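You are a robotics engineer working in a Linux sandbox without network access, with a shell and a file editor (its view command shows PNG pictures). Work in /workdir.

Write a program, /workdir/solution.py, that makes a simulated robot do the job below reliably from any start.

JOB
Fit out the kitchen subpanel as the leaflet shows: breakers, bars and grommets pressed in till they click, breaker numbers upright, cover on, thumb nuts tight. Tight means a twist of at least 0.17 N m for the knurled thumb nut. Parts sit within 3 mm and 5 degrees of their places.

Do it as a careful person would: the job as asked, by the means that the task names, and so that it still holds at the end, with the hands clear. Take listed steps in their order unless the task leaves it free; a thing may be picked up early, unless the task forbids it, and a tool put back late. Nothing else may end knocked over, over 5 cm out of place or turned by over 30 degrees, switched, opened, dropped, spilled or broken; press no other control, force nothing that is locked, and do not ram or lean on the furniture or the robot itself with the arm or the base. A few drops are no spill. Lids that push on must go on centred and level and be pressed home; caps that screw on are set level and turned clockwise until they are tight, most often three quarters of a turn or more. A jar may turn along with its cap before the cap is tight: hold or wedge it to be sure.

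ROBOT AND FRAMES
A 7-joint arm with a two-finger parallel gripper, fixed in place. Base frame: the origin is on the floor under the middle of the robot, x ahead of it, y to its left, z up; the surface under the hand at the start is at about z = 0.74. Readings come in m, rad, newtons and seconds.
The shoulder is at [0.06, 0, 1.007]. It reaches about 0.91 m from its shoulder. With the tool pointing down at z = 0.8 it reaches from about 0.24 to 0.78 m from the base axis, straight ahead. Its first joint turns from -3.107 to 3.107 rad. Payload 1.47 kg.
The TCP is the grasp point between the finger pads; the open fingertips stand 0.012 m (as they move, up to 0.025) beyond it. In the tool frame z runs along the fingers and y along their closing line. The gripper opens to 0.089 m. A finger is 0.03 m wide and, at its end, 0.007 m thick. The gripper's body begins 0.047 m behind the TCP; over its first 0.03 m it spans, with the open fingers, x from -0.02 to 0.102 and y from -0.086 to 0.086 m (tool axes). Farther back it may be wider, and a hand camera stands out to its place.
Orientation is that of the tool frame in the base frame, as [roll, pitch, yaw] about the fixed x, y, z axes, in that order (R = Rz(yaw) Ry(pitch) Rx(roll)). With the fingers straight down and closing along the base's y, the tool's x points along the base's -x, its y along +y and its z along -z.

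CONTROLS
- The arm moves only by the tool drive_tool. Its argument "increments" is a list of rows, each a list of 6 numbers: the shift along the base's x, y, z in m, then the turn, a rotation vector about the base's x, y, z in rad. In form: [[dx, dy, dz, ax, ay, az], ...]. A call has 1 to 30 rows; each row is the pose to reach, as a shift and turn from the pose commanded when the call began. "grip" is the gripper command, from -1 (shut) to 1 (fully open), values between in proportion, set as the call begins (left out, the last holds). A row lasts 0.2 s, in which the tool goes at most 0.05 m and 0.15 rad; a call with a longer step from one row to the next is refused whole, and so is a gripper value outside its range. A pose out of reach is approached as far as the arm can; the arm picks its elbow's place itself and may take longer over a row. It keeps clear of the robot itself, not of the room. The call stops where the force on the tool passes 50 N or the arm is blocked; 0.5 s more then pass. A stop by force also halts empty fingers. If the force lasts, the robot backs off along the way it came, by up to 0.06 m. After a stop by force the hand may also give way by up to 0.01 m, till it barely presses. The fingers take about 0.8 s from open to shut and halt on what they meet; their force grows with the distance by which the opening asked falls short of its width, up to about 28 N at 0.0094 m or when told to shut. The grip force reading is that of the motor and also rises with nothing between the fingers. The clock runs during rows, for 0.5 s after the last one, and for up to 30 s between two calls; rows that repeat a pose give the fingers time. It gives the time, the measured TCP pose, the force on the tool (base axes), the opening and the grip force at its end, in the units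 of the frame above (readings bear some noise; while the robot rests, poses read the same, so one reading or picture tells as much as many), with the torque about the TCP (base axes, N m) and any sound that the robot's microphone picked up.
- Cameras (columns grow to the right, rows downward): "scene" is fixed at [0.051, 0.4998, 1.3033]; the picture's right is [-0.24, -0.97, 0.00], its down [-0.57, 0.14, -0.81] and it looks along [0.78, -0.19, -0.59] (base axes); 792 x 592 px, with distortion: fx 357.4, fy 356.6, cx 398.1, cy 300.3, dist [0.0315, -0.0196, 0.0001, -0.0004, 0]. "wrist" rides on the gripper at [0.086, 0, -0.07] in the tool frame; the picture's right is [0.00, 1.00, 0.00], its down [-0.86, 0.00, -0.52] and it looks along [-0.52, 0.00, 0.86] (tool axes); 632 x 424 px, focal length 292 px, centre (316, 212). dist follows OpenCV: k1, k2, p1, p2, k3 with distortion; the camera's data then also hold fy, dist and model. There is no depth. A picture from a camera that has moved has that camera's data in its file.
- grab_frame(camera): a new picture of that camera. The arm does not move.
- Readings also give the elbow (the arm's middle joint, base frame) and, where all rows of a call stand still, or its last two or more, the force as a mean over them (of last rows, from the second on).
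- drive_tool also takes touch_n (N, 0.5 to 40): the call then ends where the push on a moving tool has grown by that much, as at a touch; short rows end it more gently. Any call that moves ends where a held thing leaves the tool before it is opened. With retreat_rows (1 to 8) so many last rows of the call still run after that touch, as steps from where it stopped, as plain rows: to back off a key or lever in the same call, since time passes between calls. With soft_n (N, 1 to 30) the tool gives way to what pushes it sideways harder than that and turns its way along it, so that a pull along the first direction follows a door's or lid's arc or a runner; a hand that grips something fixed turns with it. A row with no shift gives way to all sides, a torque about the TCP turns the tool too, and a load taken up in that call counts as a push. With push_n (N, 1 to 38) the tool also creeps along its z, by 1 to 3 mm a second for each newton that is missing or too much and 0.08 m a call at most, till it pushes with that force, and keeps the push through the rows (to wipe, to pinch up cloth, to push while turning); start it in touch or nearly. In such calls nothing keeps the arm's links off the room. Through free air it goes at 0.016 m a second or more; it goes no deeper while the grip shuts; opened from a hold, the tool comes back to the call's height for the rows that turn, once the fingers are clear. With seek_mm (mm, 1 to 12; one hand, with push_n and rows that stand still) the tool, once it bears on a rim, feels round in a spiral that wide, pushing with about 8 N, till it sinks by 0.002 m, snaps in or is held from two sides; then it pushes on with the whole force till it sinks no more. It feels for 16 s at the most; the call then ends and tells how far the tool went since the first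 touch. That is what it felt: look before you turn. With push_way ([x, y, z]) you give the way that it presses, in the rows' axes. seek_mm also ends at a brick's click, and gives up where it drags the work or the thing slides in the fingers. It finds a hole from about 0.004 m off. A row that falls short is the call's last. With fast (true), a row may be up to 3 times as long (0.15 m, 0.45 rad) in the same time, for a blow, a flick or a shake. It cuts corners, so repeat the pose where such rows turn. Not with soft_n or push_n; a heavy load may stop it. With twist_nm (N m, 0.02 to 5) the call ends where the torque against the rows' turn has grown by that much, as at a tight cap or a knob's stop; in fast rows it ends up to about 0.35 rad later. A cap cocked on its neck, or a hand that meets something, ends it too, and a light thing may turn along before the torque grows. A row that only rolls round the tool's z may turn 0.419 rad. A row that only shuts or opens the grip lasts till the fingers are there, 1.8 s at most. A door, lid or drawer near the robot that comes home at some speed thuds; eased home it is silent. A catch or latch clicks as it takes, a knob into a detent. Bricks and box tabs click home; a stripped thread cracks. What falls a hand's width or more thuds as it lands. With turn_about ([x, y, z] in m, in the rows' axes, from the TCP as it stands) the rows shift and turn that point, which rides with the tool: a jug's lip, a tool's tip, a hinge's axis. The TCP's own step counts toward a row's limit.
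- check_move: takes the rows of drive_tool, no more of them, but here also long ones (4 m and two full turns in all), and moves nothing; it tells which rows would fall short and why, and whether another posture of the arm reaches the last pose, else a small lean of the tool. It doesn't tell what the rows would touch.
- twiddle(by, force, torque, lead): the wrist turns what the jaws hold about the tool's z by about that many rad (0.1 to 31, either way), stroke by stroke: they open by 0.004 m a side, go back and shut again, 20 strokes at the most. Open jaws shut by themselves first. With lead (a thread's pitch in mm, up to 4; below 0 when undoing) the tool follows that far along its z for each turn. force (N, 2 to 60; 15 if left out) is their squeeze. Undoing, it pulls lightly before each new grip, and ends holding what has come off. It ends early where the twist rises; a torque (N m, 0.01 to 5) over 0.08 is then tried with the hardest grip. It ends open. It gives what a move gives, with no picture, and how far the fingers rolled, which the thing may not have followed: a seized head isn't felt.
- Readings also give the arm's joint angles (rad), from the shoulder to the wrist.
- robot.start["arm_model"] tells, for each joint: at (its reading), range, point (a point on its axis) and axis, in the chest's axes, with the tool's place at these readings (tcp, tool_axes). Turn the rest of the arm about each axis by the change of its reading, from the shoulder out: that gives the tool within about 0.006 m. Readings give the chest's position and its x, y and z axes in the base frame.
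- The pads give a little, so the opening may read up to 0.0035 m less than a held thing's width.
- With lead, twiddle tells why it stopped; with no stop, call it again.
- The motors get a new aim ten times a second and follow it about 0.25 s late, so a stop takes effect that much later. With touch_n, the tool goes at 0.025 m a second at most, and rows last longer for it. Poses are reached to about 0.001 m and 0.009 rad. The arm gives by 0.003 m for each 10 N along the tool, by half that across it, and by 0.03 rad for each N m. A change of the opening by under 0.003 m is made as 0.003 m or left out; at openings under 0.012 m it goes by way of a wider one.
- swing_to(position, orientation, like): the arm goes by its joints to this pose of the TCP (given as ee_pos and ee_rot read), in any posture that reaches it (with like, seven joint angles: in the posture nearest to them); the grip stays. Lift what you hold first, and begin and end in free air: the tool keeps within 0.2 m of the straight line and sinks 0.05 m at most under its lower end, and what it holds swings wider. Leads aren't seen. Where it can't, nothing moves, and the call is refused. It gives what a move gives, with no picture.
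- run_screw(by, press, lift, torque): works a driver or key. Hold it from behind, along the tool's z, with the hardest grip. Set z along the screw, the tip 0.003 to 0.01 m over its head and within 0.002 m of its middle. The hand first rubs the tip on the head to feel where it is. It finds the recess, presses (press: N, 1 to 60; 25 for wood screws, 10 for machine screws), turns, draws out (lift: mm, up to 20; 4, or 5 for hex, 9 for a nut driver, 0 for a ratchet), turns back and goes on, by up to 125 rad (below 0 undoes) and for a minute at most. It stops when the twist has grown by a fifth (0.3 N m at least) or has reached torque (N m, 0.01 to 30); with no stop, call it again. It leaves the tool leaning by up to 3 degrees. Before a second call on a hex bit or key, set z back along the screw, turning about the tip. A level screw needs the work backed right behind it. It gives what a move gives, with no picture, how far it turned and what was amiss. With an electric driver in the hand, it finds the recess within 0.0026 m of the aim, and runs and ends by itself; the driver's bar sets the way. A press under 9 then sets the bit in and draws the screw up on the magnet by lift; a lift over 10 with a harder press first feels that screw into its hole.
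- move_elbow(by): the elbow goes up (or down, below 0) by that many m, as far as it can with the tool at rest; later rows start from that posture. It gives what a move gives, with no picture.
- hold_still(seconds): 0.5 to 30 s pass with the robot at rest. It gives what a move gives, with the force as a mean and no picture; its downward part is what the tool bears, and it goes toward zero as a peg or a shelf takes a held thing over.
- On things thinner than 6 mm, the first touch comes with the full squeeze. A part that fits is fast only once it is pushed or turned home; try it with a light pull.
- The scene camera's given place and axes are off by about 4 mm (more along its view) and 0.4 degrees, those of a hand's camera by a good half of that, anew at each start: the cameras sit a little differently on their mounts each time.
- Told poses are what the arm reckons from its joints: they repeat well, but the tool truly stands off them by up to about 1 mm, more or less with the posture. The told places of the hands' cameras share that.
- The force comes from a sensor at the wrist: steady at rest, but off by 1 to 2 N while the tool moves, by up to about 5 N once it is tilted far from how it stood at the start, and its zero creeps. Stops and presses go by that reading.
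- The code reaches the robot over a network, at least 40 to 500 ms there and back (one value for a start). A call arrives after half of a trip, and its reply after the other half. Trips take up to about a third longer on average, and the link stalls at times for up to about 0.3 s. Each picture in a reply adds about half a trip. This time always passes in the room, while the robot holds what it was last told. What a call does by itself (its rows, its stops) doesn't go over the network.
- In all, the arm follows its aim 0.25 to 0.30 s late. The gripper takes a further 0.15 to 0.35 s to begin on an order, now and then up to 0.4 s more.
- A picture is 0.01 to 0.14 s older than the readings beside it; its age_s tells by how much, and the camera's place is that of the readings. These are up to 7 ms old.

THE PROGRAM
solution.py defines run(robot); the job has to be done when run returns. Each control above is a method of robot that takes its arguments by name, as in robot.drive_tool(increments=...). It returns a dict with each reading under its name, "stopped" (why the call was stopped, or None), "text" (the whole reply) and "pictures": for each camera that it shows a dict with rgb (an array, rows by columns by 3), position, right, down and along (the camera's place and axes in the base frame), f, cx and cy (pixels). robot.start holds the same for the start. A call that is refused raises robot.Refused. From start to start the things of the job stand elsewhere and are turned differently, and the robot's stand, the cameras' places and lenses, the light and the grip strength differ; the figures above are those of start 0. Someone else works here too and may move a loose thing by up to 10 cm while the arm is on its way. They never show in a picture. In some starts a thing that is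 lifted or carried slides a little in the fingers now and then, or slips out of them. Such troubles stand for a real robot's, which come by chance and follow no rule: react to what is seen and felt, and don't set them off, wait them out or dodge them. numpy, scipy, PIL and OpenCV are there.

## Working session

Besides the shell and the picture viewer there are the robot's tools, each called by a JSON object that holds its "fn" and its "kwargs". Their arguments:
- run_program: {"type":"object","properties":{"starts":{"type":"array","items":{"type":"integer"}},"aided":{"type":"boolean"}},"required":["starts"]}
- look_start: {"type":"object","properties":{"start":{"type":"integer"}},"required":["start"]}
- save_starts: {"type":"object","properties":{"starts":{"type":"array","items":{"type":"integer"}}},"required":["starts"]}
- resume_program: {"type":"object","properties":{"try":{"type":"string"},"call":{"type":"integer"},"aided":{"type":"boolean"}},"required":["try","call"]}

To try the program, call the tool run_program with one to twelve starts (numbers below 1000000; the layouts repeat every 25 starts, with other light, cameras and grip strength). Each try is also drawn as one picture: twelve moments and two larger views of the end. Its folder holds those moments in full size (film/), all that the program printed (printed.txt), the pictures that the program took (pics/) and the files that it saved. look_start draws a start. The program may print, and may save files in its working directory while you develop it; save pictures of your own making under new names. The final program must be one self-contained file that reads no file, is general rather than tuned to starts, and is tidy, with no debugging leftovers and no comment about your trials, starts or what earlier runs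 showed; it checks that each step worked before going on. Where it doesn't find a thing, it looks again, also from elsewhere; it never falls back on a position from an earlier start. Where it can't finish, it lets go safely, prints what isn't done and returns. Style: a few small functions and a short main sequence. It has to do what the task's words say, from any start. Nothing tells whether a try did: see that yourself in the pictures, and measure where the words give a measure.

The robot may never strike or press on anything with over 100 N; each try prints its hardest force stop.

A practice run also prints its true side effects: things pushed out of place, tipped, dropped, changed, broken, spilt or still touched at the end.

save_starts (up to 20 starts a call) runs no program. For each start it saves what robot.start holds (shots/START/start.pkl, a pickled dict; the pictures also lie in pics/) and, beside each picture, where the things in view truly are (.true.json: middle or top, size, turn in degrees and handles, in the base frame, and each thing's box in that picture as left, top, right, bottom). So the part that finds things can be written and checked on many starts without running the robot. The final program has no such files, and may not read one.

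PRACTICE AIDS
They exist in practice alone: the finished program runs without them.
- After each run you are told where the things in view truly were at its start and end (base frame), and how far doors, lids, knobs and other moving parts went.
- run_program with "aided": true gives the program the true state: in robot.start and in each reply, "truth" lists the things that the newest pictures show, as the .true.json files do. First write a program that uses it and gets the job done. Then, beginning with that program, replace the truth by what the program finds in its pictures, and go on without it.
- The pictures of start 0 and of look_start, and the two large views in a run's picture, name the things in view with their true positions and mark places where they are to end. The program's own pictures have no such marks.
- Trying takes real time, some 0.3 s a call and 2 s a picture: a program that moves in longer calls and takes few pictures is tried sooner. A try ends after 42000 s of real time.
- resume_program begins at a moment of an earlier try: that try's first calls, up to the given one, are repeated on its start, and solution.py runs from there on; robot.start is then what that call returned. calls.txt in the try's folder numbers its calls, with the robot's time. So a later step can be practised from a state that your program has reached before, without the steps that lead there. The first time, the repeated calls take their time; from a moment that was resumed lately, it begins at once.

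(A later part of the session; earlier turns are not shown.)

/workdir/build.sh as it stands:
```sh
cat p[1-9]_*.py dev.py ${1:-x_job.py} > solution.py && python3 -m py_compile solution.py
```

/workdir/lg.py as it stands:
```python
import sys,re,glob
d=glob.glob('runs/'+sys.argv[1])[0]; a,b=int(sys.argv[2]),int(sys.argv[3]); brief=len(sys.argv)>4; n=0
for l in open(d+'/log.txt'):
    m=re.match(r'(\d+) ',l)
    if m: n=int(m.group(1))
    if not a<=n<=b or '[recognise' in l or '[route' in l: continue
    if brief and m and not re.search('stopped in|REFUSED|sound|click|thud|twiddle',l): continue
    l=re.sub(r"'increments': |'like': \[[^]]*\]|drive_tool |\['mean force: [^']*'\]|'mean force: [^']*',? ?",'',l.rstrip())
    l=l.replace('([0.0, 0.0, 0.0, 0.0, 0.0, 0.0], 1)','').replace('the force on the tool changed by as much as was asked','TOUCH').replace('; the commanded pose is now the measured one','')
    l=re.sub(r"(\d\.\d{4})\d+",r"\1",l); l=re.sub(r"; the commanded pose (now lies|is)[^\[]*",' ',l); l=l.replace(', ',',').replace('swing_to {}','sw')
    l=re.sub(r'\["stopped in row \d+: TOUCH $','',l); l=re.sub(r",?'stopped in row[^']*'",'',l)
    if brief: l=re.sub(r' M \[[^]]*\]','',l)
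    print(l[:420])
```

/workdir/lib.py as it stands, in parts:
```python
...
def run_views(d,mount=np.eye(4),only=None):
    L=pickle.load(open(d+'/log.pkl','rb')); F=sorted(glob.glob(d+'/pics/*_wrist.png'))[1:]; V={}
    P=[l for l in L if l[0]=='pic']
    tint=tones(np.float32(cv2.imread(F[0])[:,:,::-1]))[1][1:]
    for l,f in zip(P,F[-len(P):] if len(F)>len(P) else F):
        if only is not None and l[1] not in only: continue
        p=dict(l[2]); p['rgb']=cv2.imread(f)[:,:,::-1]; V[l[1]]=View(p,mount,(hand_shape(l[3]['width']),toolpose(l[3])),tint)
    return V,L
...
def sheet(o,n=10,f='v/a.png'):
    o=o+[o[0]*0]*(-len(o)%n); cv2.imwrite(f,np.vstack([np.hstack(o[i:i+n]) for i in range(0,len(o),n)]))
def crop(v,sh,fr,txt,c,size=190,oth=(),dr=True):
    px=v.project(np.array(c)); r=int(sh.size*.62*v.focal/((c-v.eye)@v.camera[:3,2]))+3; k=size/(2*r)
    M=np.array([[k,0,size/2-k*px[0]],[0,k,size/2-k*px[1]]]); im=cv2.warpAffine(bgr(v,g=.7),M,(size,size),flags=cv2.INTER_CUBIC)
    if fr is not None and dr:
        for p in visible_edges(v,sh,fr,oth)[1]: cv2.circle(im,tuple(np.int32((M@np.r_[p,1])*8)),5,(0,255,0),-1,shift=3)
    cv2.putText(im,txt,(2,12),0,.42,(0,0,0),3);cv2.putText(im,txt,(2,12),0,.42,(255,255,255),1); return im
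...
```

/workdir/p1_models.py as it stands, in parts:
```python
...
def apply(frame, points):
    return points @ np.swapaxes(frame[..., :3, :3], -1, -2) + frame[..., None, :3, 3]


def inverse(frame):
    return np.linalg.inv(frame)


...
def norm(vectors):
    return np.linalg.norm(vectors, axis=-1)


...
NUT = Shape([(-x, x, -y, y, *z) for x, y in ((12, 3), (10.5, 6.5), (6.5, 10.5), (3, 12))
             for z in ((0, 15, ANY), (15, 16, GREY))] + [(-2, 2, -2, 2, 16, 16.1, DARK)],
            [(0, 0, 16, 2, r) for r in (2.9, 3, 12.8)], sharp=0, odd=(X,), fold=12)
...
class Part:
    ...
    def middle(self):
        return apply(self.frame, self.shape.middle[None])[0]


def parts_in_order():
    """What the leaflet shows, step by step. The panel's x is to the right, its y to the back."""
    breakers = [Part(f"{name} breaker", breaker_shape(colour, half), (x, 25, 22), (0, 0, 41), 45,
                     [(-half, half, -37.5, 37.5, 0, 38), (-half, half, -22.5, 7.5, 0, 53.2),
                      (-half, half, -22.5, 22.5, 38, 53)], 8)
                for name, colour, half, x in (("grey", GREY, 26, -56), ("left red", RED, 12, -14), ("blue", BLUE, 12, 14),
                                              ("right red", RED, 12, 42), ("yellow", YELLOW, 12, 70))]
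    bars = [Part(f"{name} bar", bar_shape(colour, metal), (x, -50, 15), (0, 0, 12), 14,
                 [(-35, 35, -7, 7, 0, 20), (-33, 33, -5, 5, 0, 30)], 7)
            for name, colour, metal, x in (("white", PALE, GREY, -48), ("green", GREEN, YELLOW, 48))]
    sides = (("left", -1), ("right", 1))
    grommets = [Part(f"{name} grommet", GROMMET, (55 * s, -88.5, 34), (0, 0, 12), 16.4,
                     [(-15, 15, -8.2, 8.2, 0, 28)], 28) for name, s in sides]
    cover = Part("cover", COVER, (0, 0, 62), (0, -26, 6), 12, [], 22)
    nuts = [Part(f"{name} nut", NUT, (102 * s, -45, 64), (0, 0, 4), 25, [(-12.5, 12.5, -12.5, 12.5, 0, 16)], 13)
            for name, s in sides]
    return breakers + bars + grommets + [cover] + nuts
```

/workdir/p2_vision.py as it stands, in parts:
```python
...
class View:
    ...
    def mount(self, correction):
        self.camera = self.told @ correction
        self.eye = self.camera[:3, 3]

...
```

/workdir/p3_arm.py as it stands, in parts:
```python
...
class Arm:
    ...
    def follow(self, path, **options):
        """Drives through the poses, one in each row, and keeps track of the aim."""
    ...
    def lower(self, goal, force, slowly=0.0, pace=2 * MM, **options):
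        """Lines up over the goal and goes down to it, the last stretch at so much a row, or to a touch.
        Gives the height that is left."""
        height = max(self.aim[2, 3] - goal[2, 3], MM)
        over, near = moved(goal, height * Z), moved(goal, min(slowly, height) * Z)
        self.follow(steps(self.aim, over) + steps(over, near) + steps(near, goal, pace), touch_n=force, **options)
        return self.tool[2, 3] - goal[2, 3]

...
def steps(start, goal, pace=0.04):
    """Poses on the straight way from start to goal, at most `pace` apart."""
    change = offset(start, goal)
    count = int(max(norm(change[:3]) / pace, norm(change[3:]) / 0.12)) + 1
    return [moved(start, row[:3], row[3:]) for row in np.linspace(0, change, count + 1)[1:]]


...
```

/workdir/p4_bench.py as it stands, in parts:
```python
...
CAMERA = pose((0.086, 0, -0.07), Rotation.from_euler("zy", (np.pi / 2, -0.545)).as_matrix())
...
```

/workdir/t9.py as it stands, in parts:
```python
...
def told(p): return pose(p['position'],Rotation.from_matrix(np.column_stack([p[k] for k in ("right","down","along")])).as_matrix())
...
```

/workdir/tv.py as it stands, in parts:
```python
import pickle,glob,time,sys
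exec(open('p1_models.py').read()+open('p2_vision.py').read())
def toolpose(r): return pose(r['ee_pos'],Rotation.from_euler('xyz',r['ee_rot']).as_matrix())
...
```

```bash
cd /workdir && python3 - <<'EOF'
def sub(f,a,b,n=1):
    s=open(f).read(); assert a in s,(f,a); open(f,'w').write(s.replace(a,b,n))
sub('p1_models.py','(0, -26, 6), 12, [], 22)','(0, -26, 6), 12, [], 15)')
sub('p3_arm.py','''        self.follow(steps(self.aim, over) + steps(over, near) + steps(near, goal, pace), touch_n=force, **options)''','''        path = steps(self.aim, over) + steps(over, near) + steps(near, goal, max(pace, min(slowly, height) / 22))
        self.follow(path, touch_n=force, **options)''')
EOF
sh build.sh x_nut.py
```

```text
(no output)
```

{"fn": "run_program", "kwargs": {"starts": [3,6,10,15], "aided": true}}

```text
start 3: the program ran to its end; ended at 206 s after 78 calls; force stops 0; side effects: none; picture: runs/012_start3/film.png
truly, at the start (base frame, m): steel panel cover middle [0.437, 0.178, 0.764], turned -45.0 degrees; grey double breaker middle [0.202, 0.67, 0.771], turned -65.0 degrees; red breaker middle [0.132, 0.568, 0.752], turned -135.0 degrees; blue breaker middle [0.065, 0.716, 0.752], turned 59.0 degrees; red breaker middle [0.211, 0.295, 0.771], turned 61.0 degrees; yellow breaker middle [-0.019, 0.534, 0.752], turned -52.0 degrees; white neutral bar middle [0.669, 0.434, 0.747], turned -45.0 degrees; green ground bar middle [0.536, 0.274, 0.747], turned 152.0 degrees; cable grommet middle [0.625, 0.344, 0.748], turned 47.0 degrees; cable grommet middle [0.644, 0.244, 0.748], turned -124.0 degrees; knurled thumb nut middle [0.457, 0.337, 0.748], turned -170.0 degrees; knurled thumb nut middle [0.074, 0.508, 0.748], turned -117.0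 degrees; chrome bell cover middle [0.566, 0.0, 0.758], turned -45.0 degrees; chrome bell cover middle [0.629, 0.064, 0.758], turned -45.0 degrees; brass bonnet nut middle [0.619, -0.053, 0.747], turned -45.0 degrees
truly, at the end (base frame, m): steel panel cover middle [0.273, 0.421, 0.814], turned -45.0 degrees; grey double breaker middle [0.202, 0.67, 0.771], turned -65.0 degrees; red breaker middle [0.132, 0.568, 0.752], turned -135.0 degrees; blue breaker middle [0.065, 0.716, 0.752], turned 59.0 degrees; red breaker middle [0.211, 0.295, 0.771], turned 61.0 degrees; yellow breaker middle [-0.019, 0.534, 0.752], turned -52.0 degrees; white neutral bar middle [0.669, 0.434, 0.747], turned -45.0 degrees; green ground bar middle [0.536, 0.274, 0.747], turned 152.0 degrees; cable grommet middle [0.625, 0.344, 0.748], turned 47.0 degrees; cable grommet middle [0.644, 0.244, 0.748], turned -124.0 degrees; knurled thumb nut middle [0.113, 0.51, 0.748], turned -106.0 degrees; knurled thumb nut middle [0.304, 0.357, 0.813], turned 19.0 degrees; subpanel leaflet middle [0.476, 0.648, 0.873], turned -48.0 degrees
right nut: something is in the way of the fingers

start 6: the program ran to its end; ended at 242 s after 110 calls; force stops 0; side effects: none; picture: runs/012_start6/film.png
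truly, at the start (base frame, m): steel panel cover middle [0.437, 0.178, 0.764], turned -45.0 degrees; grey double breaker middle [0.053, 0.501, 0.771], turned -125.0 degrees; red breaker middle [0.195, 0.682, 0.752], turned 69.0 degrees; blue breaker middle [0.077, 0.736, 0.752], turned 0.0 degrees; red breaker middle [-0.005, 0.636, 0.752], turned -19.0 degrees; yellow breaker middle [0.13, 0.578, 0.752], turned -36.0 degrees; white neutral bar middle [0.265, 0.604, 0.747], turned -44.0 degrees; green ground bar middle [0.586, 0.307, 0.755], turned -53.0 degrees; cable grommet middle [0.512, 0.311, 0.748], turned 142.0 degrees; cable grommet middle [0.639, 0.189, 0.748], turned -114.0 degrees; knurled thumb nut middle [0.421, 0.455, 0.748], turned 47.0 degrees; knurled thumb nut middle [0.317, 0.76, 0.748], turned -168.0 degrees; subpanel leaflet middle [0.504, 0.581, 0.873], turned -44.0 degrees
truly, at the end (base frame, m): steel panel cover middle [0.272, 0.421, 0.814], turned -45.0 degrees; grey double breaker middle [0.053, 0.501, 0.771], turned -125.0 degrees; red breaker middle [0.195, 0.682, 0.752], turned 69.0 degrees; blue breaker middle [0.077, 0.736, 0.752], turned 0.0 degrees; red breaker middle [-0.005, 0.636, 0.752], turned -19.0 degrees; yellow breaker middle [0.13, 0.578, 0.752], turned -36.0 degrees; white neutral bar middle [0.265, 0.604, 0.747], turned -44.0 degrees; green ground bar middle [0.586, 0.307, 0.755], turned -53.0 degrees; cable grommet middle [0.512, 0.311, 0.748], turned 142.0 degrees; cable grommet middle [0.639, 0.189, 0.748], turned -114.0 degrees; knurled thumb nut middle [0.364, 0.273, 0.752], turned -130.0 degrees; knurled thumb nut middle [0.167, 0.445, 0.817], turned 7.0 degrees; subpanel leaflet middle [0.504, 0.581,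 0.873], turned -44.0 degrees

start 10: the program crashed; ended at 168 s after 80 calls; force stops 0; side effects: none; picture: runs/012_start10/film.png
truly, at the start (base frame, m): steel panel cover middle [0.489, -0.102, 0.764], turned 95.0 degrees; grey double breaker middle [0.659, 0.452, 0.771], turned -74.0 degrees; red breaker middle [0.396, 0.319, 0.752], turned -136.0 degrees; blue breaker middle [0.449, 0.554, 0.752], turned -44.0 degrees; red breaker middle [0.529, 0.407, 0.752], turned -134.0 degrees; yellow breaker middle [0.375, 0.437, 0.752], turned 68.0 degrees; white neutral bar middle [0.688, 0.156, 0.747], turned -92.0 degrees; green ground bar middle [0.732, -0.049, 0.747], turned 36.0 degrees; cable grommet middle [0.684, 0.075, 0.748], turned 39.0 degrees; cable grommet middle [0.671, -0.133, 0.748], turned -61.0 degrees; knurled thumb nut middle [0.588, 0.523, 0.748], turned 93.0 degrees; knurled thumb nut middle [0.421, 0.177, 0.748], turned -26.0 degrees; subpanel leaflet middle [0.838, 0.232, 0.873], turned -84.0 degrees
truly, at the end (base frame, m): steel panel cover middle [0.541, 0.204, 0.814], turned -90.0 degrees; grey double breaker middle [0.659, 0.452, 0.771], turned -74.0 degrees; red breaker middle [0.396, 0.319, 0.752], turned -136.0 degrees; red breaker middle [0.529, 0.407, 0.752], turned -134.0 degrees; yellow breaker middle [0.375, 0.437, 0.752], turned 68.0 degrees; white neutral bar middle [0.688, 0.156, 0.747], turned -92.0 degrees; green ground bar middle [0.732, -0.049, 0.747], turned 36.0 degrees; cable grommet middle [0.684, 0.075, 0.748], turned 39.0 degrees; cable grommet middle [0.671, -0.133, 0.748], turned -61.0 degrees; knurled thumb nut middle [0.485, 0.298, 0.817], turned -43.0 degrees; knurled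 thumb nut middle [0.419, 0.173, 0.748], turned -29.0 degrees; subpanel leaflet middle [0.838, 0.232, 0.873], turned -84.0 degrees
right nut: swing_to was refused: it found no way there; nothing moved
right nut: it slipped out of the fingers
right nut: swing_to was refused: it found no way there; nothing moved
right nut: swing_to was refused: it found no way there; nothing moved
right nut: swing_to was refused: it found no way there; nothing moved
right nut: swing_to was refused: it found no way there; nothing moved
right nut: swing_to was refused: it found no way there; nothing moved
right nut: swing_to was refused: it found no way there; nothing moved
right nut: swing_to was refused: it found no way there; nothing moved
right nut: swing_to was refused: it found no way there; nothing moved
right nut: swing_to was refused: it found no way there; nothing moved
right nut: swing_to was refused: it found no way there; nothing moved
Traceback (most recent call last):
  File "solution.py", line 1256, in run
    install(b,p); _finish()
    ~~~~~~~^^^^^
  File "solution.py", line 1190, in install
    raise Trouble(f"the {part.name} could not be fitted")
<run_path>.Trouble: the right nut could not be fitted

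start 15: the program crashed; ended at 18 s after 12 calls; force stops 0; side effects: none; picture: runs/012_start15/film.png
truly, at the start (base frame, m): steel panel cover middle [0.385, -0.233, 0.764], turned -90.0 degrees; grey double breaker middle [0.566, 0.265, 0.771], turned 128.0 degrees; red breaker middle [0.293, 0.15, 0.752], turned 6.0 degrees; blue breaker middle [0.489, 0.4, 0.752], turned 22.0 degrees; red breaker middle [0.723, 0.328, 0.752], turned -118.0 degrees; yellow breaker middle [0.397, 0.236, 0.752], turned 79.0 degrees; white neutral bar middle [0.529, -0.258, 0.747], turned -82.0 degrees; green ground bar middle [0.639, -0.26, 0.747], turned -50.0 degrees; cable grommet middle [0.48, 0.22, 0.748], turned 95.0 degrees; cable grommet middle [0.642, -0.329, 0.748], turned -168.0 degrees; knurled thumb nut middle [0.57, 0.138, 0.748], turned 13.0 degrees; knurled thumb nut middle [0.379, 0.334, 0.748], turned 10.0 degrees; subpanel leaflet middle [0.741, 0.029, 0.873], turned -92.0 degrees; chrome bell cover middle [0.44, -0.45, 0.758], turned -90.0 degrees
truly, at the end (base frame, m): steel panel cover middle [0.385, -0.233, 0.764], turned -90.0 degrees; grey double breaker middle [0.566, 0.265, 0.771], turned 128.0 degrees; red breaker middle [0.293, 0.15, 0.752], turned 6.0 degrees; blue breaker middle [0.489, 0.4, 0.752], turned 22.0 degrees; red breaker middle [0.723, 0.328, 0.752], turned -118.0 degrees; yellow breaker middle [0.397, 0.236, 0.752], turned 79.0 degrees; white neutral bar middle [0.529, -0.258, 0.747], turned -82.0 degrees; green ground bar middle [0.639, -0.26, 0.747], turned -50.0 degrees; cable grommet middle [0.48, 0.22, 0.748], turned 95.0 degrees; cable grommet middle [0.642, -0.329, 0.748], turned -168.0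 degrees; knurled thumb nut middle [0.57, 0.138, 0.748], turned 13.0 degrees; knurled thumb nut middle [0.379, 0.334, 0.748], turned 10.0 degrees; leveler foot middle [0.632, 0.65, 0.759], turned -90.0 degrees; leveler foot middle [0.546, 0.65, 0.759], turned -90.0 degrees; leveler foot middle [0.718, 0.65, 0.759], turned -90.0 degrees; subpanel leaflet middle [0.741, 0.029, 0.873], turned -92.0 degrees
Traceback (most recent call last):
  File "solution.py", line 1254, in run
    b.get_bearings(); _state(b)
    ~~~~~~~~~~~~~~^^
  File "solution.py", line 788, in get_bearings
    views += [self.look(self.on_table(*place), 0.37) for place in SURVEY]
              ~~~~~~~~~^^^^^^^^^^^^^^^^^^^^^^^^^^^^^
  File "solution.py", line 755, in look
    self.travel(joints[np.argmin(cost + 99 * ~good)])
    ~~~~~~~~~~~^^^^^^^^^^^^^^^^^^^^^^^^^^^^^^^^^^^^^^
  File "solution.py", line 729, in travel
    self.arm.swing(via)
    ~~~~~~~~~~~~~~^^^^^
  File "solution.py", line 642, in swing
    reply = self.call("swing_to", position=tool[:3, 3].tolist(), orientation=euler.tolist(), like=via.tolist())
  File "solution.py", line 579, in call
    raise Trouble(f"{control} was refused: {refusal}") from None
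<run_path>.Trouble: swing_to was refused: it found no way there; nothing moved
```

```bash
cd /workdir; python3 lg.py 012_start3 16 200 | cut -c1-330
```

```text
16 pic
   [calibrate 0.3s] (([272.1,421.2,740.3],[-44.9,0.0,-0.1]),[-0.55,-0.05,1.51,-3.36,-4.36,0.43])
   [search 0.4s] ('left red breaker',([-204.4,-26.1,11.9],[169.4,-89.5,100.7]))
   [search 0.4s] ('blue breaker',([-373.4,87.1,11.8],[179.8,54.9,89.9]))
   [search 0.5s] ('right red breaker',([45.3,-131.9,-0.3],[106.6,-0.1,0.1]))
   [search 0.4s] ('yellow breaker',([-255.2,-131.1,11.9],[0.1,-7.3,-89.9]))
   [search 0.4s] ('green bar',([293.8,68.0,7.0],[-89.7,-72.8,-90.2]))
   [search 0.3s] ('cover',([288.0,-55.0,11.9],[0.1,-0.1,0.1]))
   [search 0.5s] ('grey breaker',([-226.1,127.1,-0.1],[-20.3,-0.1,0.1]))
   [search 0.4s] ('white bar',([271.4,303.6,7.0],[-10.4,89.9,-10.3]))
   [search 0.4s] ('left grommet',([289.2,195.0,8.2],[89.9,-2.6,90.1]))
   [search 0.5s] ('right grommet',([401.0,141.4,8.2],[-89.9,11.5,-89.9]))
   [search 0.3s] ('left nut',([189.6,70.7,0.0],[56.9,-0.1,0.1]))
   [search 0.3s] ('right nut',([-202.3,-78.2,0.0],[56.9,-0.1,0.1]))
17 sw t 39.0 [0.4192,0.161,0.863] F [0.4,-0.4,0.7] M [0.06,0.06,0.0] w 0.0 22.7 0.08
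18 {,'grip': 1.0} t 41.1 [0.4192,0.161,0.8631] F [0.2,-0.4,0.7] M [0.07,0.02,0.01] w 0.0887 0.0   
19 pic
   [sight 0.2s] ('cover',([288.6,-54.5,12.2],[0.1,-0.1,-0.1]))
MOVE cover 12 1.7 True tilt 0
20 {([0.7,0.0,-79.6,-1.8,-1.8,0.1],4),'touch_n': 6,'grip': -0.44} t 46.5 [0.4197,0.1606,0.7839] F [0.5,-0.2,0.7] M [0.02,0.07,0.0] w 0.0257 0.0
21 {,'grip': -1.0} t 48.4 [0.4196,0.1605,0.7839] F [0.4,-1.0,1.1] M [-0.16,-0.06,0.01] w 0.0133 28.0   
22 {([0.0,0.0,90.0,0.0,0.0,0.0],4)} t 50.2 [0.4195,0.1604,0.874] F [-0.1,-0.4,-3.5] M [0.01,0.03,0.0] w 0.0128 27.8
23 sw t 52.9 [0.2541,0.4025,0.9134] F [0.2,-0.4,-2.9] M [0.0,0.07,0.0] w 0.0128 27.3 0.09
24 {} t 54.9 [0.2541,0.4026,0.9134] F [0.2,-0.4,-2.9] M [0.02,0.06,0.0] w 0.0128 28.3   
25 pic
   gauge 0.69 [ 0.8  0.1  0.2 -1.2  3.5  3.1] 0.69 [ 0.8  0.1  0.2 -1.3  3.4  3.3]
   panel off 0.74 [ 0.3 -0.   0.3 -0.1 -0.1  0.3]
26 {([0.8,-0.7,-81.5,-3.4,-1.7,3.4],25),'touch_n': 3} t 63.7 [0.2545,0.4019,0.8342] F [0.0,-0.2,-2.7] M [0.02,0.04,0.0] w 0.0128 27.5  stopped in row 25: TOUCH 
   left 0.4
27 {([0.0,0.0,-6.4,-0.0,-0.0,0.0],9),'touch_n': 10} t 66.4 [0.2548,0.4024,0.8342] F [-0.1,-0.7,0.1] M [-0.12,0.11,-0.04] w 0.0128 28.1  stopped in row 9: TOUCH 
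   seated [0.5 0.3 0.4 2.2 0.5 0. ]
28 {,'grip': -0.56} t 67.9 [0.2547,0.4024,0.8343] F [0.3,-0.1,0.7] M [0.01,0.03,0.01] w 0.0196 0.0   
29 {([0.0,0.0,80.0,0.0,0.0,0.0],4)} t 69.7 [0.2542,0.4018,0.9137] F [0.1,-0.2,0.5] M [0.02,0.01,-0.01] w 0.0196 0.1
30 sw t 72.1 [0.4551,0.3384,0.8495] F [0.4,-0.4,0.6] M [0.06,0.05,0.0] w 0.0196 0.1 0.03
31 {,'grip': 1.0} t 74.8 [0.4558,0.337,0.8501] F [0.2,-0.1,0.8] M [0.01,0.03,-0.01] w 0.0887 0.2   
32 pic
   [sight 0.2s] ('left nut',([189.4,71.3,0.1],[56.9,-0.1,0.1]))
MOVE left nut 25 0.9 True tilt 0
33 {([0.3,0.6,-79.9,-0.0,-0.0,-0.0],4),'touch_n': 6,'grip': -0.15} t 80.9 [0.4567,0.3378,0.77] F [0.3,-0.6,0.8] M [0.09,0.04,0.0] w 0.0384 0.0
34 {,'grip': -1.0} t 82.7 [0.4567,0.3379,0.7702] F [0.3,-0.4,1.2] M [0.06,0.04,-0.01] w 0.0264 28.5   
35 {([0.0,0.0,90.0,0.0,0.0,0.0],4)} t 84.4 [0.4563,0.3377,0.8596] F [0.3,-0.3,-0.2] M [0.04,0.04,0.0] w 0.0264 27.9
36 sw t 87.4 [0.168,0.4615,0.9134] F [0.7,-0.7,0.0] M [0.1,0.1,0.0] w 0.0264 28.2 0.17
37 {} t 88.5 [0.1682,0.4615,0.9132] F [0.5,-0.6,-0.1] M [0.08,0.08,-0.01] w 0.0264 28.3   
38 pic
   gauge 0.5 [ 2.6 -0.1 -0.6  0.   0.   0. ] 0.66 [ 5.4 -0.1 -3.2  0.   0.   0. ]
   panel off 0.51 [ 0.3 -0.5  0.5 -0.2 -0.3  0.2]
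39 {([-1.1,-5.8,-84.8,-0.2,-0.3,0.2],13),'touch_n': 3} t 93.4 [0.1667,0.4555,0.8474] F [0.1,-0.4,1.3] M [-0.03,0.03,0.0] w 0.0264 28.2  stopped in row 6: TOUCH 
   left 17.1
40 pic
41 {([0.0,0.0,-19.0,-0.0,-0.0,0.0],22),'touch_n': 6} t 96.3 [0.1668,0.4558,0.8474] F [0.4,-0.4,0.7] M [0.0,0.06,0.0] w 0.0264 28.1  stopped in row 7: TOUCH 
   at [-0.1  0.2 17.1  3.2  3.1  2.4] j7 0.058
42 twiddle {'by': 7.0,'force': 20,'torque': 0.22,'lead': 1.0} t 129.7 [0.1631,0.4572,0.8466] F [0.3,-0.8,0.7] M [0.11,0.04,-0.01] w 0.0 22.6  the grip shut on nothing ['fingers rolled: 5.76','strokes: 3'] ('NEWKEYS',{'fingers rolled': 5.76,'strokes': 3})
   at [ -3.8   1.6  16.3  -5.7   1.9 515.4] j7 -0.391
43 pic
   seated [ -3.8   1.6  16.3  -5.7   1.9 515.4]
44 {,'grip': -0.84} t 132.4 [0.1631,0.4572,0.8466] F [0.5,-0.8,0.7] M [0.12,0.08,-0.01] w 0.008 0.1   
45 {([0.0,0.0,80.0,0.0,0.0,0.0],4)} t 134.1 [0.163,0.4571,0.9267] F [0.3,-0.5,-0.2] M [0.06,0.05,0.0] w 0.008 0.1
46 sw t 135.9 [0.0744,0.5087,0.8486] F [0.5,-0.2,0.2] M [0.02,0.08,-0.01] w 0.008 0.1 0.04
47 {,'grip': 1.0} t 137.9 [0.0739,0.5091,0.8495] F [0.0,-0.4,0.0] M [0.06,0.0,-0.01] w 0.0887 0.1   
48 pic
   [sight 0.1s] ('right nut',([-202.1,-78.4,0.1],[56.9,-0.1,0.1]))
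MOVE right nut 25 0.8 True tilt 0
49 {([-0.0,-0.3,-79.9,-0.0,-0.0,0.0],4),'touch_n': 6,'grip': -0.15} t 143.9 [0.0739,0.5088,0.7753] F [-0.1,-1.7,2.8] M [0.07,-0.06,-0.03] w 0.0376 0.1  stopped in row 4: TOUCH 
50 {([0.0,0.0,80.0,0.0,0.0,0.0],4)} t 145.7 [0.0742,0.5088,0.8548] F [0.4,-0.1,0.0] M [0.0,0.06,-0.01] w 0.0376 0.1
TROUBLE right nut something is in the way of the fingers
51 sw t 148.3 [0.1112,0.5082,0.9662] F [0.3,-0.4,-0.2] M [0.04,0.06,-0.04] w 0.0376 0.1 0.11
52 pic
53 sw t 150.8 [0.0735,0.5085,0.8488] F [0.1,-0.5,0.2] M [0.08,0.01,-0.01] w 0.0376 0.0 0.08
54 {,'grip': 1.0} t 152.8 [0.0733,0.5082,0.8487] F [0.3,-0.4,0.4] M [0.05,0.05,-0.01] w 0.0887 0.0   
55 pic
   [sight 0.2s] ('right nut',([-202.7,-78.6,0.2],[56.9,-0.1,0.1]))
MOVE right nut 25 0.8 True tilt 0
56 {([-0.6,0.3,-79.9,0.0,-0.0,0.0],4),'touch_n': 6,'grip': -0.15} t 159.0 [0.0731,0.5086,0.769] F [0.2,-0.5,0.5] M [0.08,0.03,0.0] w 0.0381 0.0
57 {,'grip': -1.0} t 160.7 [0.0731,0.5086,0.7692] F [0.2,-0.5,0.7] M [0.06,0.04,0.0] w 0.026 27.5   
58 {([0.0,0.0,90.0,0.0,0.0,0.0],4)} t 162.4 [0.0731,0.5082,0.8595] F [0.3,0.0,0.1] M [0.01,0.04,-0.01] w 0.026 27.9
59 sw t 165.7 [0.3119,0.3165,0.9134] F [0.4,0.0,-0.4] M [0.0,0.07,0.0] w 0.026 27.6 0.01
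60 {} t 166.9 [0.3123,0.3177,0.9131] F [0.3,-0.1,-0.3] M [0.01,0.05,0.0] w 0.026 28.1   
61 pic
   gauge 0.44 [ 1.8 -0.2 -0.8 -0.  -0.   0. ] 0.67 [ 5.5 -0.1 -4.2 -0.  -0.   0. ]
   panel off 0.79 [ 0.2 -0.3 -0.5 -0.4 -0.3 -0.9]
62 {([-3.7,-4.2,-86.6,-0.4,-0.3,-0.9],13),'touch_n': 3} t 171.7 [0.3087,0.3131,0.8461] F [0.4,-0.3,1.3] M [0.05,0.06,0.0] w 0.0257 28.1  stopped in row 5: TOUCH 
   left 17.4
63 pic
64 {([0.0,0.0,0.0,6.3,-0.5,-2688.0],14),'push_n': 3,'twist_nm': 0.2} t 176.0 [0.3085,0.3134,0.846] F [0.0,-0.9,3.0] M [0.06,0.04,0.0] w 0.0252 27.8
   at [-2.0000e-01  4.0000e-01  1.7300e+01  7.4000e+00 -2.2000e+00 -2.6919e+03] j7 2.806
65 {,'grip': -0.1} t 177.8 [0.3086,0.3136,0.8453] F [0.1,-0.4,0.1] M [0.06,0.02,0.0] w 0.0405 0.0   
66 pic
67 {([0.0,0.0,0.0,1.6,-0.1,-682.2],15)} t 182.3 [0.3084,0.3129,0.8452] F [0.8,-0.1,0.2] M [0.01,0.12,0.0] w 0.0405 0.1
68 {,'grip': -1.0} t 184.1 [0.3083,0.3128,0.8455] F [0.1,-0.6,0.9] M [0.0,0.05,0.0] w 0.0 21.0   
   at [-4.0000e-01 -2.0000e-01  1.6800e+01 -2.0000e+00 -1.2000e+00  2.9113e+03] j7 -2.803
69 {([0.0,0.0,0.0,-1.6,0.1,680.2],29),'push_n': 3,'twist_nm': 0.2} t 190.8 [0.3087,0.3136,0.8417] F [-0.2,-0.3,3.3] M [0.05,0.03,0.01] w 0.0 21.7
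   at [-0.0000e+00  6.0000e-01  1.3000e+01  1.1100e+01  3.7000e+00 -2.6939e+03] j7 2.803
70 {,'grip': -0.1} t 192.7 [0.3086,0.3128,0.8408] F [0.7,-0.3,0.3] M [0.04,0.11,-0.01] w 0.0399 0.1   
71 pic
72 {([0.0,0.0,0.0,1.6,-0.1,-682.2],15)} t 197.3 [0.3088,0.3133,0.8408] F [0.2,-0.3,0.6] M [0.05,0.04,-0.01] w 0.0399 0.1
73 {,'grip': -1.0} t 199.0 [0.3079,0.3148,0.8408] F [-2.0,3.4,0.3] M [0.17,0.11,0.01] w 0.0036 27.7   
   at [-8.0000e-01  1.8000e+00  1.2100e+01 -2.0000e+00 -1.0600e+01  2.9143e+03] j7 -2.812
74 {([0.0,0.0,0.0,-1.6,0.1,671.2],29),'push_n': 3,'twist_nm': 0.2} t 200.5 [0.3086,0.3133,0.8415] F [0.2,-0.4,0.3] M [0.05,0.03,0.0] w 0.0 22.0  stopped in row 3: the held thing left the tool  ('NEWKEYS',{: 'the held thing left the tool'})
   at [-1.0000e-01  3.0000e-01  1.2800e+01 -6.5000e+00  1.5000e+00  2.6453e+03] j7 -2.534
   seated [-1.0000e-01  3.0000e-01  1.2800e+01 -6.5000e+00  1.5000e+00  2.6453e+03]
75 {,'grip': -0.84} t 202.0 [0.3087,0.3132,0.8419] F [0.9,-1.5,1.6] M [0.02,0.05,-0.02] w 0.0077 0.0   
76 {([0.0,0.0,80.0,0.0,0.0,0.0],4)} t 203.8 [0.3086,0.3131,0.9219] F [0.1,-0.3,0.7] M [0.03,0.02,-0.01] w 0.008 0.1
77 sw t 205.6 [0.2307,0.3803,0.9012] F [0.5,-0.3,0.7] M [0.03,0.06,0.0] w 0.008 0.1 0.02
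78 pic
```

```bash
cd /workdir && cat runs/012_start15/log.txt | cut -c1-200; grep REFUSED runs/012_start10/log.txt | head -5 | cut -c1-200
```

```text
1 drive_tool {'increments': ([0.0, 0.0, 0.0, 0.0, 0.0, 0.0], 1), 'grip': -1.0} t 1.9 [0.4513, -0.1002, 1.0389] F [-0.1, -0.2, -0.1] M [0.03, -0.02, 0.0] w 0.0 22.0   ['mean force: [0.01, -0.02, -0.03]
2 swing_to {'like': [0.19, -0.77, 0.01, 2.78, -0.17, 0.61, 0.31]} t 6.1 [0.4226, 0.0573, 1.0052] F [0.2, -0.2, 0.0] M [0.04, 0.03, 0.02] w 0.0 23.1 0.01   
3 pic
4 swing_to {'like': [0.07, -0.19, 0.0, 2.48, 0.0, 0.85, 1.64]} t 9.1 [0.4405, 0.0256, 0.889] F [0.3, 0.3, 0.1] M [-0.03, 0.05, 0.01] w 0.0 23.2 0.03   
5 pic
6 swing_to {'like': [0.21, -0.16, -0.0, 2.46, -0.0, 0.85, -1.36]} t 13.6 [0.4401, 0.082, 0.8891] F [0.0, -0.4, -0.1] M [0.05, 0.01, 0.0] w 0.0 22.9 0.06   
7 pic
8 swing_to {'like': [0.69, -0.45, -0.01, 2.54, 0.44, 0.61, -0.81]} t 15.6 [0.3751, 0.2997, 1.0071] F [0.1, -0.2, -0.3] M [0.05, 0.01, 0.01] w 0.0 23.0 0.01   
9 pic
10 swing_to {'like': [0.55, 0.28, 0.0, 1.79, 0.23, 0.56, -0.4]} t 17.7 [0.6135, 0.3579, 1.0065] F [-0.1, -0.3, -0.1] M [0.05, -0.02, 0.01] w 0.0 22.1 0.01   
11 pic
12 swing_to {'like': [-0.54, -0.78, 0.01, 2.78, -0.21, 0.63, 0.39]} [0.3645294180180284, -0.20008188456436904, 1.0063941046470428] REFUSED it found no way there; nothing moved
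59 swing_to {'like': [-0.34, -0.8, 0.71, 2.29, -0.64, -0.15, 1.11]} [0.4462779526934113, 0.33095859907055675, 1.3280180544741098] REFUSED it found no way there; nothing moved
71 swing_to {'like': [-0.27, -1.17, 0.58, 2.75, -0.99, -0.3, 1.7]} [0.3936048993317991, 0.2474923599584996, 1.2011526706222757] REFUSED it found no way there; nothing moved
72 swing_to {'like': [-0.16, -0.85, 0.57, 2.43, -0.98, 0.04, 2.3]} [0.4415463788326621, 0.27044629114367114, 1.2664104156736473] REFUSED it found no way there; nothing moved
73 swing_to {'like': [-0.52, -1.05, 0.76, 2.44, -1.1, -0.33, 2.41]} [0.4335533020673423, 0.3121137996350899, 1.2393087588182392] REFUSED it found no way there; nothing moved
74 swing_to {'like': [-0.55, -1.01, 0.76, 2.38, -1.06, -0.29, 2.49]} [0.4496620329526262, 0.30604307349653487, 1.2665243538918884] REFUSED it found no way there; nothing moved
```

```bash
cd /workdir && python3 lg.py 012_start10 25 82 | cut -c1-250; grep -A3 "^5[6-9] \|^7[0-2] " runs/012_start10/log.txt | grep swing | cut -c1-120
```

```text
25 {([0.1,-0.9,-81.9,5.2,-4.7,4.2],25),'touch_n': 3} t 59.5 [0.5148,0.2034,0.8347] F [-0.5,-0.2,-1.7] M [-0.22,0.13,-0.06] w 0.0128 27.7  stopped in row 25: TOUCH 
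   left 1.4
26 {([0.0,0.0,-7.4,0.0,-0.0,0.0],10),'touch_n': 10} t 62.0 [0.5152,0.2035,0.8347] F [-0.2,-0.1,-2.2] M [-0.12,0.08,-0.04] w 0.0128 27.5  stopped in row 9: TOUCH 
   seated [ 0.5  0.3  1.4 -3.1  0.5  1.5]
27 {,'grip': -0.56} t 63.6 [0.5153,0.2035,0.8347] F [-0.1,-0.1,-0.1] M [0.01,-0.01,-0.01] w 0.0196 0.1   
28 {([0.0,0.0,80.0,0.0,0.0,0.0],4)} t 65.2 [0.5145,0.2033,0.9148] F [-0.2,-0.1,-0.2] M [0.01,-0.03,0.0] w 0.0196 0.1
29 sw t 67.6 [0.5989,0.3706,0.9052] F [0.0,0.1,-0.1] M [0.01,-0.01,0.0] w 0.0196 0.1 0.02
30 sw t 69.3 [0.5857,0.5244,0.8513] F [-0.1,-0.2,-0.4] M [0.03,-0.02,0.02] w 0.0196 0.0 0.04
31 {,'grip': 1.0} t 71.0 [0.5859,0.5245,0.8516] F [-0.1,-0.1,0.0] M [0.01,-0.01,0.02] w 0.0889 0.1   
32 pic
   [sight 0.1s] ('left nut',([-317.9,47.9,0.1],[102.1,-0.1,-0.1]))
MOVE left nut 25 1.1 False tilt 15
33 {([-0.3,-1.1,-79.9,0.0,0.0,0.0],4),'touch_n': 6,'grip': -0.15} t 76.3 [0.5856,0.5236,0.771] F [-0.3,0.0,0.0] M [-0.01,-0.04,0.0] w 0.0385 0.1
34 {,'grip': -1.0} t 77.9 [0.5856,0.5236,0.7713] F [-0.2,-0.2,0.2] M [0.03,-0.02,0.02] w 0.0268 27.7   
35 {([0.0,0.0,90.0,0.0,0.0,0.0],4)} t 79.4 [0.5854,0.5231,0.8616] F [-0.2,0.1,-0.5] M [-0.03,-0.03,0.0] w 0.0268 27.4
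36 sw t 81.1 [0.6984,0.2659,0.8635] F [0.2,-0.3,-0.9] M [0.03,0.02,0.02] w 0.0268 28.2 0.01
37 sw t 82.9 [0.6263,-0.0152,0.8513] F [0.1,0.2,-0.7] M [-0.02,0.0,-0.01] w 0.0268 28.1 0.0
38 {} t 83.8 [0.6268,-0.0158,0.851] F [-0.2,0.0,-0.6] M [0.01,-0.03,0.0] w 0.0268 27.7   
39 pic
   gauge 0.48 [ 2.   0.3 -1.5 -0.   0.  -0. ] 0.64 [ 4.1  0.3 -3.6 -0.   0.  -0. ]
40 {([-3.0,0.3,-90.5,0.0,-0.0,-0.0],10),'touch_n': 3} t 88.8 [0.6246,-0.0153,0.7717] F [-0.2,0.0,0.1] M [0.01,-0.01,0.01] w 0.0268 28.3  stopped in row 6: TOUCH 
41 {,'grip': -0.11} t 90.1 [0.6246,-0.0153,0.7717] F [-0.1,-0.1,0.1] M [0.02,-0.01,0.01] w 0.04 0.1   
42 {([0.0,0.0,80.0,0.0,0.0,0.0],4)} t 91.7 [0.6239,-0.0151,0.8518] F [-0.1,0.0,0.1] M [0.0,-0.03,0.0] w 0.04 0.0
43 sw t 93.1 [0.6313,-0.0155,0.8489] F [0.0,-0.2,0.1] M [0.01,0.01,-0.01] w 0.04 0.1 0.0
44 {,'grip': 1.0} t 94.8 [0.6312,-0.0158,0.8498] F [-0.2,0.1,-0.1] M [-0.02,-0.02,-0.01] w 0.0889 0.1   
45 pic
   [sight 0.1s] ('left nut',([220.3,87.5,0.1],[120.1,-0.1,-0.1]))
MOVE left nut 25 0.4 True tilt 0
46 {([-2.5,-0.3,-79.9,-0.0,0.0,0.0],4),'touch_n': 6,'grip': -0.15} t 99.5 [0.6284,-0.0162,0.7695] F [-0.2,-0.1,-0.1] M [0.0,-0.02,0.0] w 0.0376 0.1
47 {,'grip': -1.0} t 101.1 [0.6283,-0.0162,0.7696] F [-0.2,-0.3,0.1] M [0.03,-0.01,0.0] w 0.0268 28.2   
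48 {([0.0,0.0,90.0,0.0,0.0,0.0],4)} t 102.6 [0.6278,-0.0163,0.8594] F [-0.2,-0.2,-0.6] M [0.02,-0.04,-0.01] w 0.0268 27.5
49 sw t 105.0 [0.4967,0.3049,0.9129] F [0.0,-0.2,-0.5] M [0.03,0.0,0.0] w 0.0268 28.1 0.01
50 {} t 106.8 [0.4958,0.3061,0.9129] F [-0.1,0.0,-0.6] M [0.01,-0.01,0.0] w 0.0268 27.8   
51 pic
   gauge 0.53 [ 1.2  0.3 -1.2  0.  -0.   0. ] 0.7 [ 4.3  0.2 -4.2  0.  -0.   0. ]
   panel off 0.81 [-0.2  0.2 -0.1  0.3 -0.   0.2]
52 {([-4.0,-1.8,-86.2,0.3,-0.0,0.2],13),'touch_n': 3} t 111.1 [0.4911,0.3044,0.8464] F [-0.1,-0.1,0.2] M [0.04,-0.04,0.0] w 0.0268 27.9  stopped in row 5: TOUCH 
   left 17.3
53 pic
54 {([0.0,0.0,-19.3,0.0,0.0,-0.0],22),'touch_n': 6} t 113.4 [0.4911,0.3045,0.8464] F [-0.5,-0.4,0.5] M [0.02,-0.01,0.0] w 0.0268 28.3  stopped in row 7: TOUCH 
   at [-0.5  0.2 17.3 -0.6 -2.8 -0.9] j7 0.101
55 twiddle {'by': 7.0,'force': 20,'torque': 0.22,'lead': 1.0} t 134.7 [0.4911,0.305,0.8544] F [-0.1,-0.3,-0.1] M [0.03,-0.02,0.0] w 0.0 21.4  the grip shut on nothing ['fingers rolled: 2.793','strokes: 2'] ('NEWKEYS',{'fingers rolled': 2.793,'strokes
   at [ -0.5   0.7  25.3  -2.3   3.1 343.1] j7 -0.213
56 pic
   seated [ -0.5   0.7  25.3  -2.3   3.1 343.1]
57 {,'grip': -0.84} t 136.3 [0.4913,0.3052,0.8552] F [0.2,0.2,1.2] M [0.02,-0.02,0.0] w 0.0079 0.0   
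58 {([0.0,0.0,80.0,0.0,0.0,0.0],4)} t 137.8 [0.4916,0.3052,0.9352] F [0.3,-0.1,0.0] M [0.02,0.04,-0.01] w 0.0079 0.1
59 sw [0.4462,0.3309,1.3280] REFUSED it found no way there; nothing moved
TROUBLE right nut swing_to was refused: it found no way there; nothing moved
60 sw t 141.7 [0.5176,0.2792,0.9662] F [0.1,-0.1,-0.5] M [0.03,0.03,-0.01] w 0.0079 0.0 0.05
61 pic
62 sw t 145.3 [0.5887,0.1723,1.2816] F [-0.4,0.0,-0.3] M [0.01,-0.09,0.03] w 0.0079 0.1 0.02
63 sw t 148.8 [0.4416,0.3589,1.301] F [-0.4,0.0,-0.4] M [0.02,-0.08,0.06] w 0.0079 0.0 1.38
64 sw t 153.3 [0.4049,0.1763,0.8509] F [-0.1,-0.4,-0.2] M [0.05,-0.05,0.07] w 0.0079 0.0 0.14
65 {,'grip': 1.0} t 155.4 [0.4048,0.1763,0.8512] F [-0.2,-0.2,-0.2] M [0.04,-0.05,0.05] w 0.0889 0.0   
66 pic
   [sight 0.2s] ('right nut',([28.2,-119.8,0.1],[90.1,-0.1,-0.0]))
MOVE right nut 25 3.3 False tilt 42
67 {([-1.1,-0.6,-79.9,-0.2,-0.1,0.0],4),'touch_n': 6,'grip': -0.15} t 161.1 [0.4037,0.1758,0.7713] F [-0.1,-0.1,-0.2] M [0.02,-0.04,0.03] w 0.0376 0.0
68 {,'grip': -1.0} t 162.7 [0.403,0.1756,0.7724] F [-1.6,-0.5,2.6] M [0.08,-0.05,0.04] w 0.0253 27.5   
69 {([0.0,0.0,90.0,0.0,0.0,0.0],4)} t 163.8 [0.4036,0.1762,0.8222] F [0.0,-0.4,-0.2] M [0.05,-0.04,0.06] w 0.0 23.1  stopped in row 3: the held thing left the tool  ('NEWKEYS',{: 'the held thing left the tool'})
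70 {([0.0,0.0,80.0,0.0,0.0,0.0],4)} t 165.3 [0.4032,0.176,0.9026] F [-0.2,-0.2,-0.4] M [0.04,-0.07,0.04] w 0.0 22.1
TROUBLE right nut it slipped out of the fingers
71 sw [0.3936,0.2474,1.2011] REFUSED it found no way there; nothing moved
TROUBLE right nut swing_to was refused: it found no way there; nothing moved
72 sw [0.4415,0.2704,1.2664] REFUSED it found no way there; nothing moved
TROUBLE right nut swing_to was refused: it found no way there; nothing moved
73 sw [0.4335,0.3121,1.2393] REFUSED it found no way there; nothing moved
TROUBLE right nut swing_to was refused: it found no way there; nothing moved
74 sw [0.4496,0.3060,1.2665] REFUSED it found no way there; nothing moved
TROUBLE right nut swing_to was refused: it found no way there; nothing moved
75 sw [0.4496,0.3060,1.2665] REFUSED it found no way there; nothing moved
TROUBLE right nut swing_to was refused: it found no way there; nothing moved
76 sw [0.4866,0.2257,1.2720] REFUSED it found no way there; nothing moved
TROUBLE right nut swing_to was refused: it found no way there; nothing moved
77 sw [0.4847,0.2608,1.2952] REFUSED it found no way there; nothing moved
TROUBLE right nut swing_to was refused: it found no way there; nothing moved
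78 sw [0.5057,0.0968,1.2912] REFUSED it found no way there; nothing moved
TROUBLE right nut swing_to was refused: it found no way there; nothing moved
79 sw [0.4496,0.3060,1.2665] REFUSED it found no way there; nothing moved
TROUBLE right nut swing_to was refused: it found no way there; nothing moved
80 sw [0.4496,0.3060,1.2665] REFUSED it found no way there; nothing moved
TROUBLE right nut swing_to was refused: it found no way there; nothing moved
59 swing_to {'like': [-0.34, -0.8, 0.71, 2.29, -0.64, -0.15, 1.11]} [0.4462779526934113, 0.33095859907055675, 1.32801805
TROUBLE right nut swing_to was refused: it found no way there; nothing moved
60 swing_to {'like': [0.34, 0.39, -0.0, 1.57, 0.49, 1.45, -2.14]} t 141.7 [0.5176, 0.2792, 0.9662] F [0.1, -0.1, -0.5] M
71 swing_to {'like': [-0.27, -1.17, 0.58, 2.75, -0.99, -0.3, 1.7]} [0.3936048993317991, 0.2474923599584996, 1.2011526706
TROUBLE right nut swing_to was refused: it found no way there; nothing moved
72 swing_to {'like': [-0.16, -0.85, 0.57, 2.43, -0.98, 0.04, 2.3]} [0.4415463788326621, 0.27044629114367114, 1.266410415
TROUBLE right nut swing_to was refused: it found no way there; nothing moved
73 swing_to {'like': [-0.52, -1.05, 0.76, 2.44, -1.1, -0.33, 2.41]} [0.4335533020673423, 0.3121137996350899, 1.239308758
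TROUBLE right nut swing_to was refused: it found no way there; nothing moved
```

View /workdir/runs/012_start10/film.png

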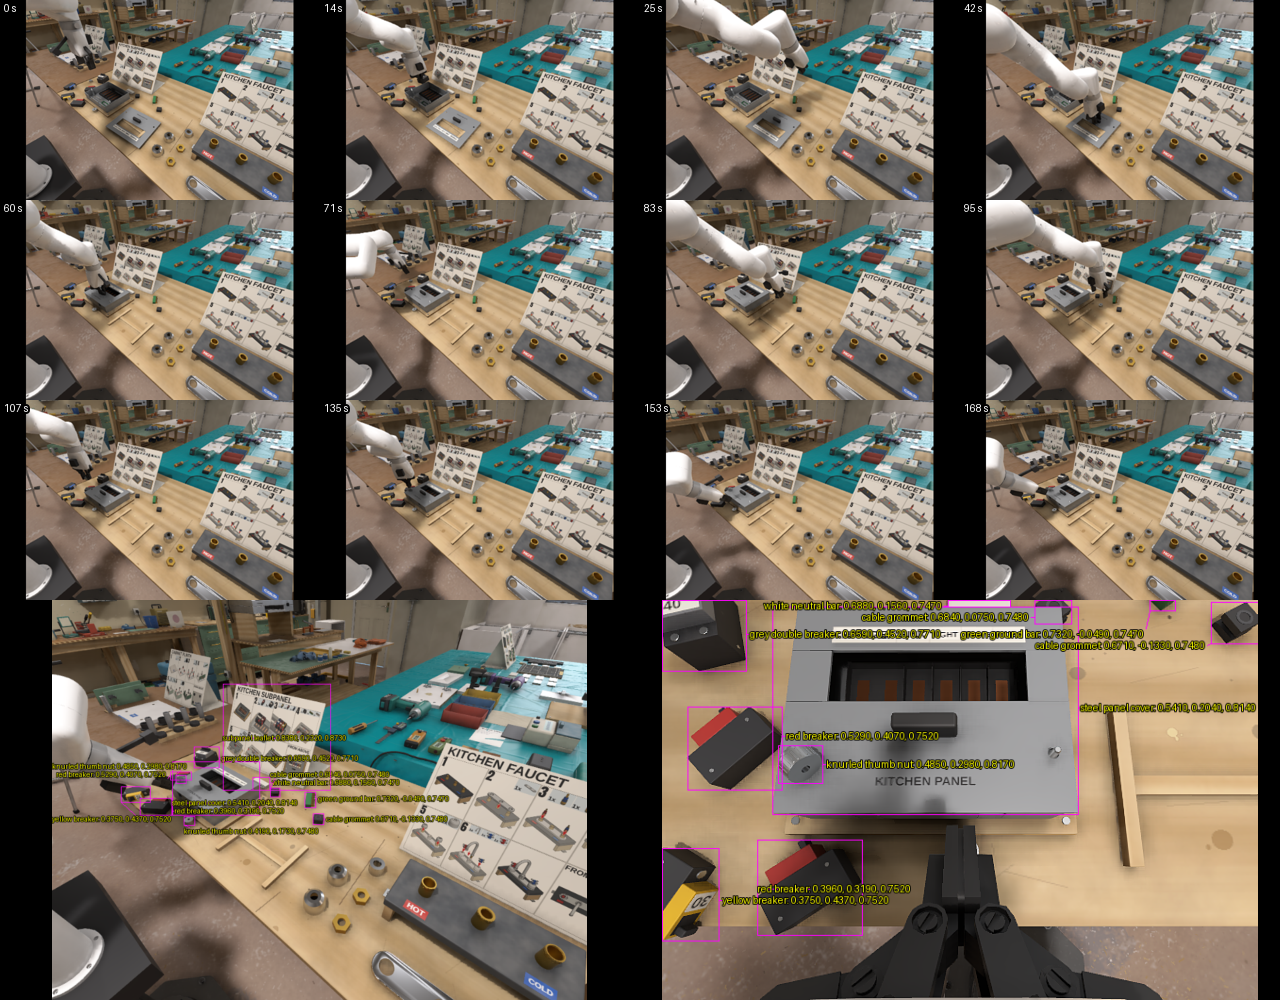

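```bash
cd /workdir && cat > t15.py <<'EOF'
from lib import *
o=[]
for d in sys.argv[1:]:
    d=glob.glob('runs/'+d)[0]; V,L=run_views(d); G=[l for l in L if l[0] in('gauge','pick')]
    for a,g in zip(G,G[1:]):
        if a[0]!='pick' or g[0]!='gauge' or g[6]<10: continue
        v=V[g[5]]; v.mount(g[2]); tool=v.told@inverse(CAMERA); f0=tool@inverse(a[7]); f1=tool@inverse(g[7]); c=apply(f0,NUT.middle[None])[0]
        tr=[l for l in L if l[0]=='pic' and l[1]==g[5]][0][4]
        t=[x for x in tr if 'thumb' in x['name'] and norm(np.array(x['centre'])-c)<.02]
        print(d,g[5],[(np.round((np.array(x['centre'])-c)@tool[:3,:3]*1e3,1),x.get('size')) for x in t])
        o+=[crop(v,NUT,f0,'prior',c,size=380),crop(v,NUT,f0,'',c,size=380,dr=False)]
sheet(o[:8],4)
EOF
python3 t15.py 012_start3 012_start10 012_start6
```

```text
runs/012_start3 38 [(array([1.1, 0.2, 1.5]), [0.025, 0.025, 0.016])]
runs/012_start3 61 [(array([0.1, 0.3, 0.5]), [0.025, 0.025, 0.016])]
runs/012_start10 39 [(array([-0.8, -1. ,  1.7]), [0.025, 0.025, 0.016])]
runs/012_start10 51 [(array([ 0.2, -0.7,  1.1]), [0.025, 0.025, 0.016])]
runs/012_start6 42 [(array([-0.6,  0.4,  0.4]), [0.025, 0.025, 0.016])]
runs/012_start6 56 [(array([0.4, 0.5, 0.2]), [0.025, 0.025, 0.016])]
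runs/012_start6 72 [(array([-0.3,  0.2,  1.3]), [0.025, 0.025, 0.016])]
runs/012_start6 84 [(array([-0.3,  0.9,  0.4]), [0.025, 0.025, 0.016])]
```

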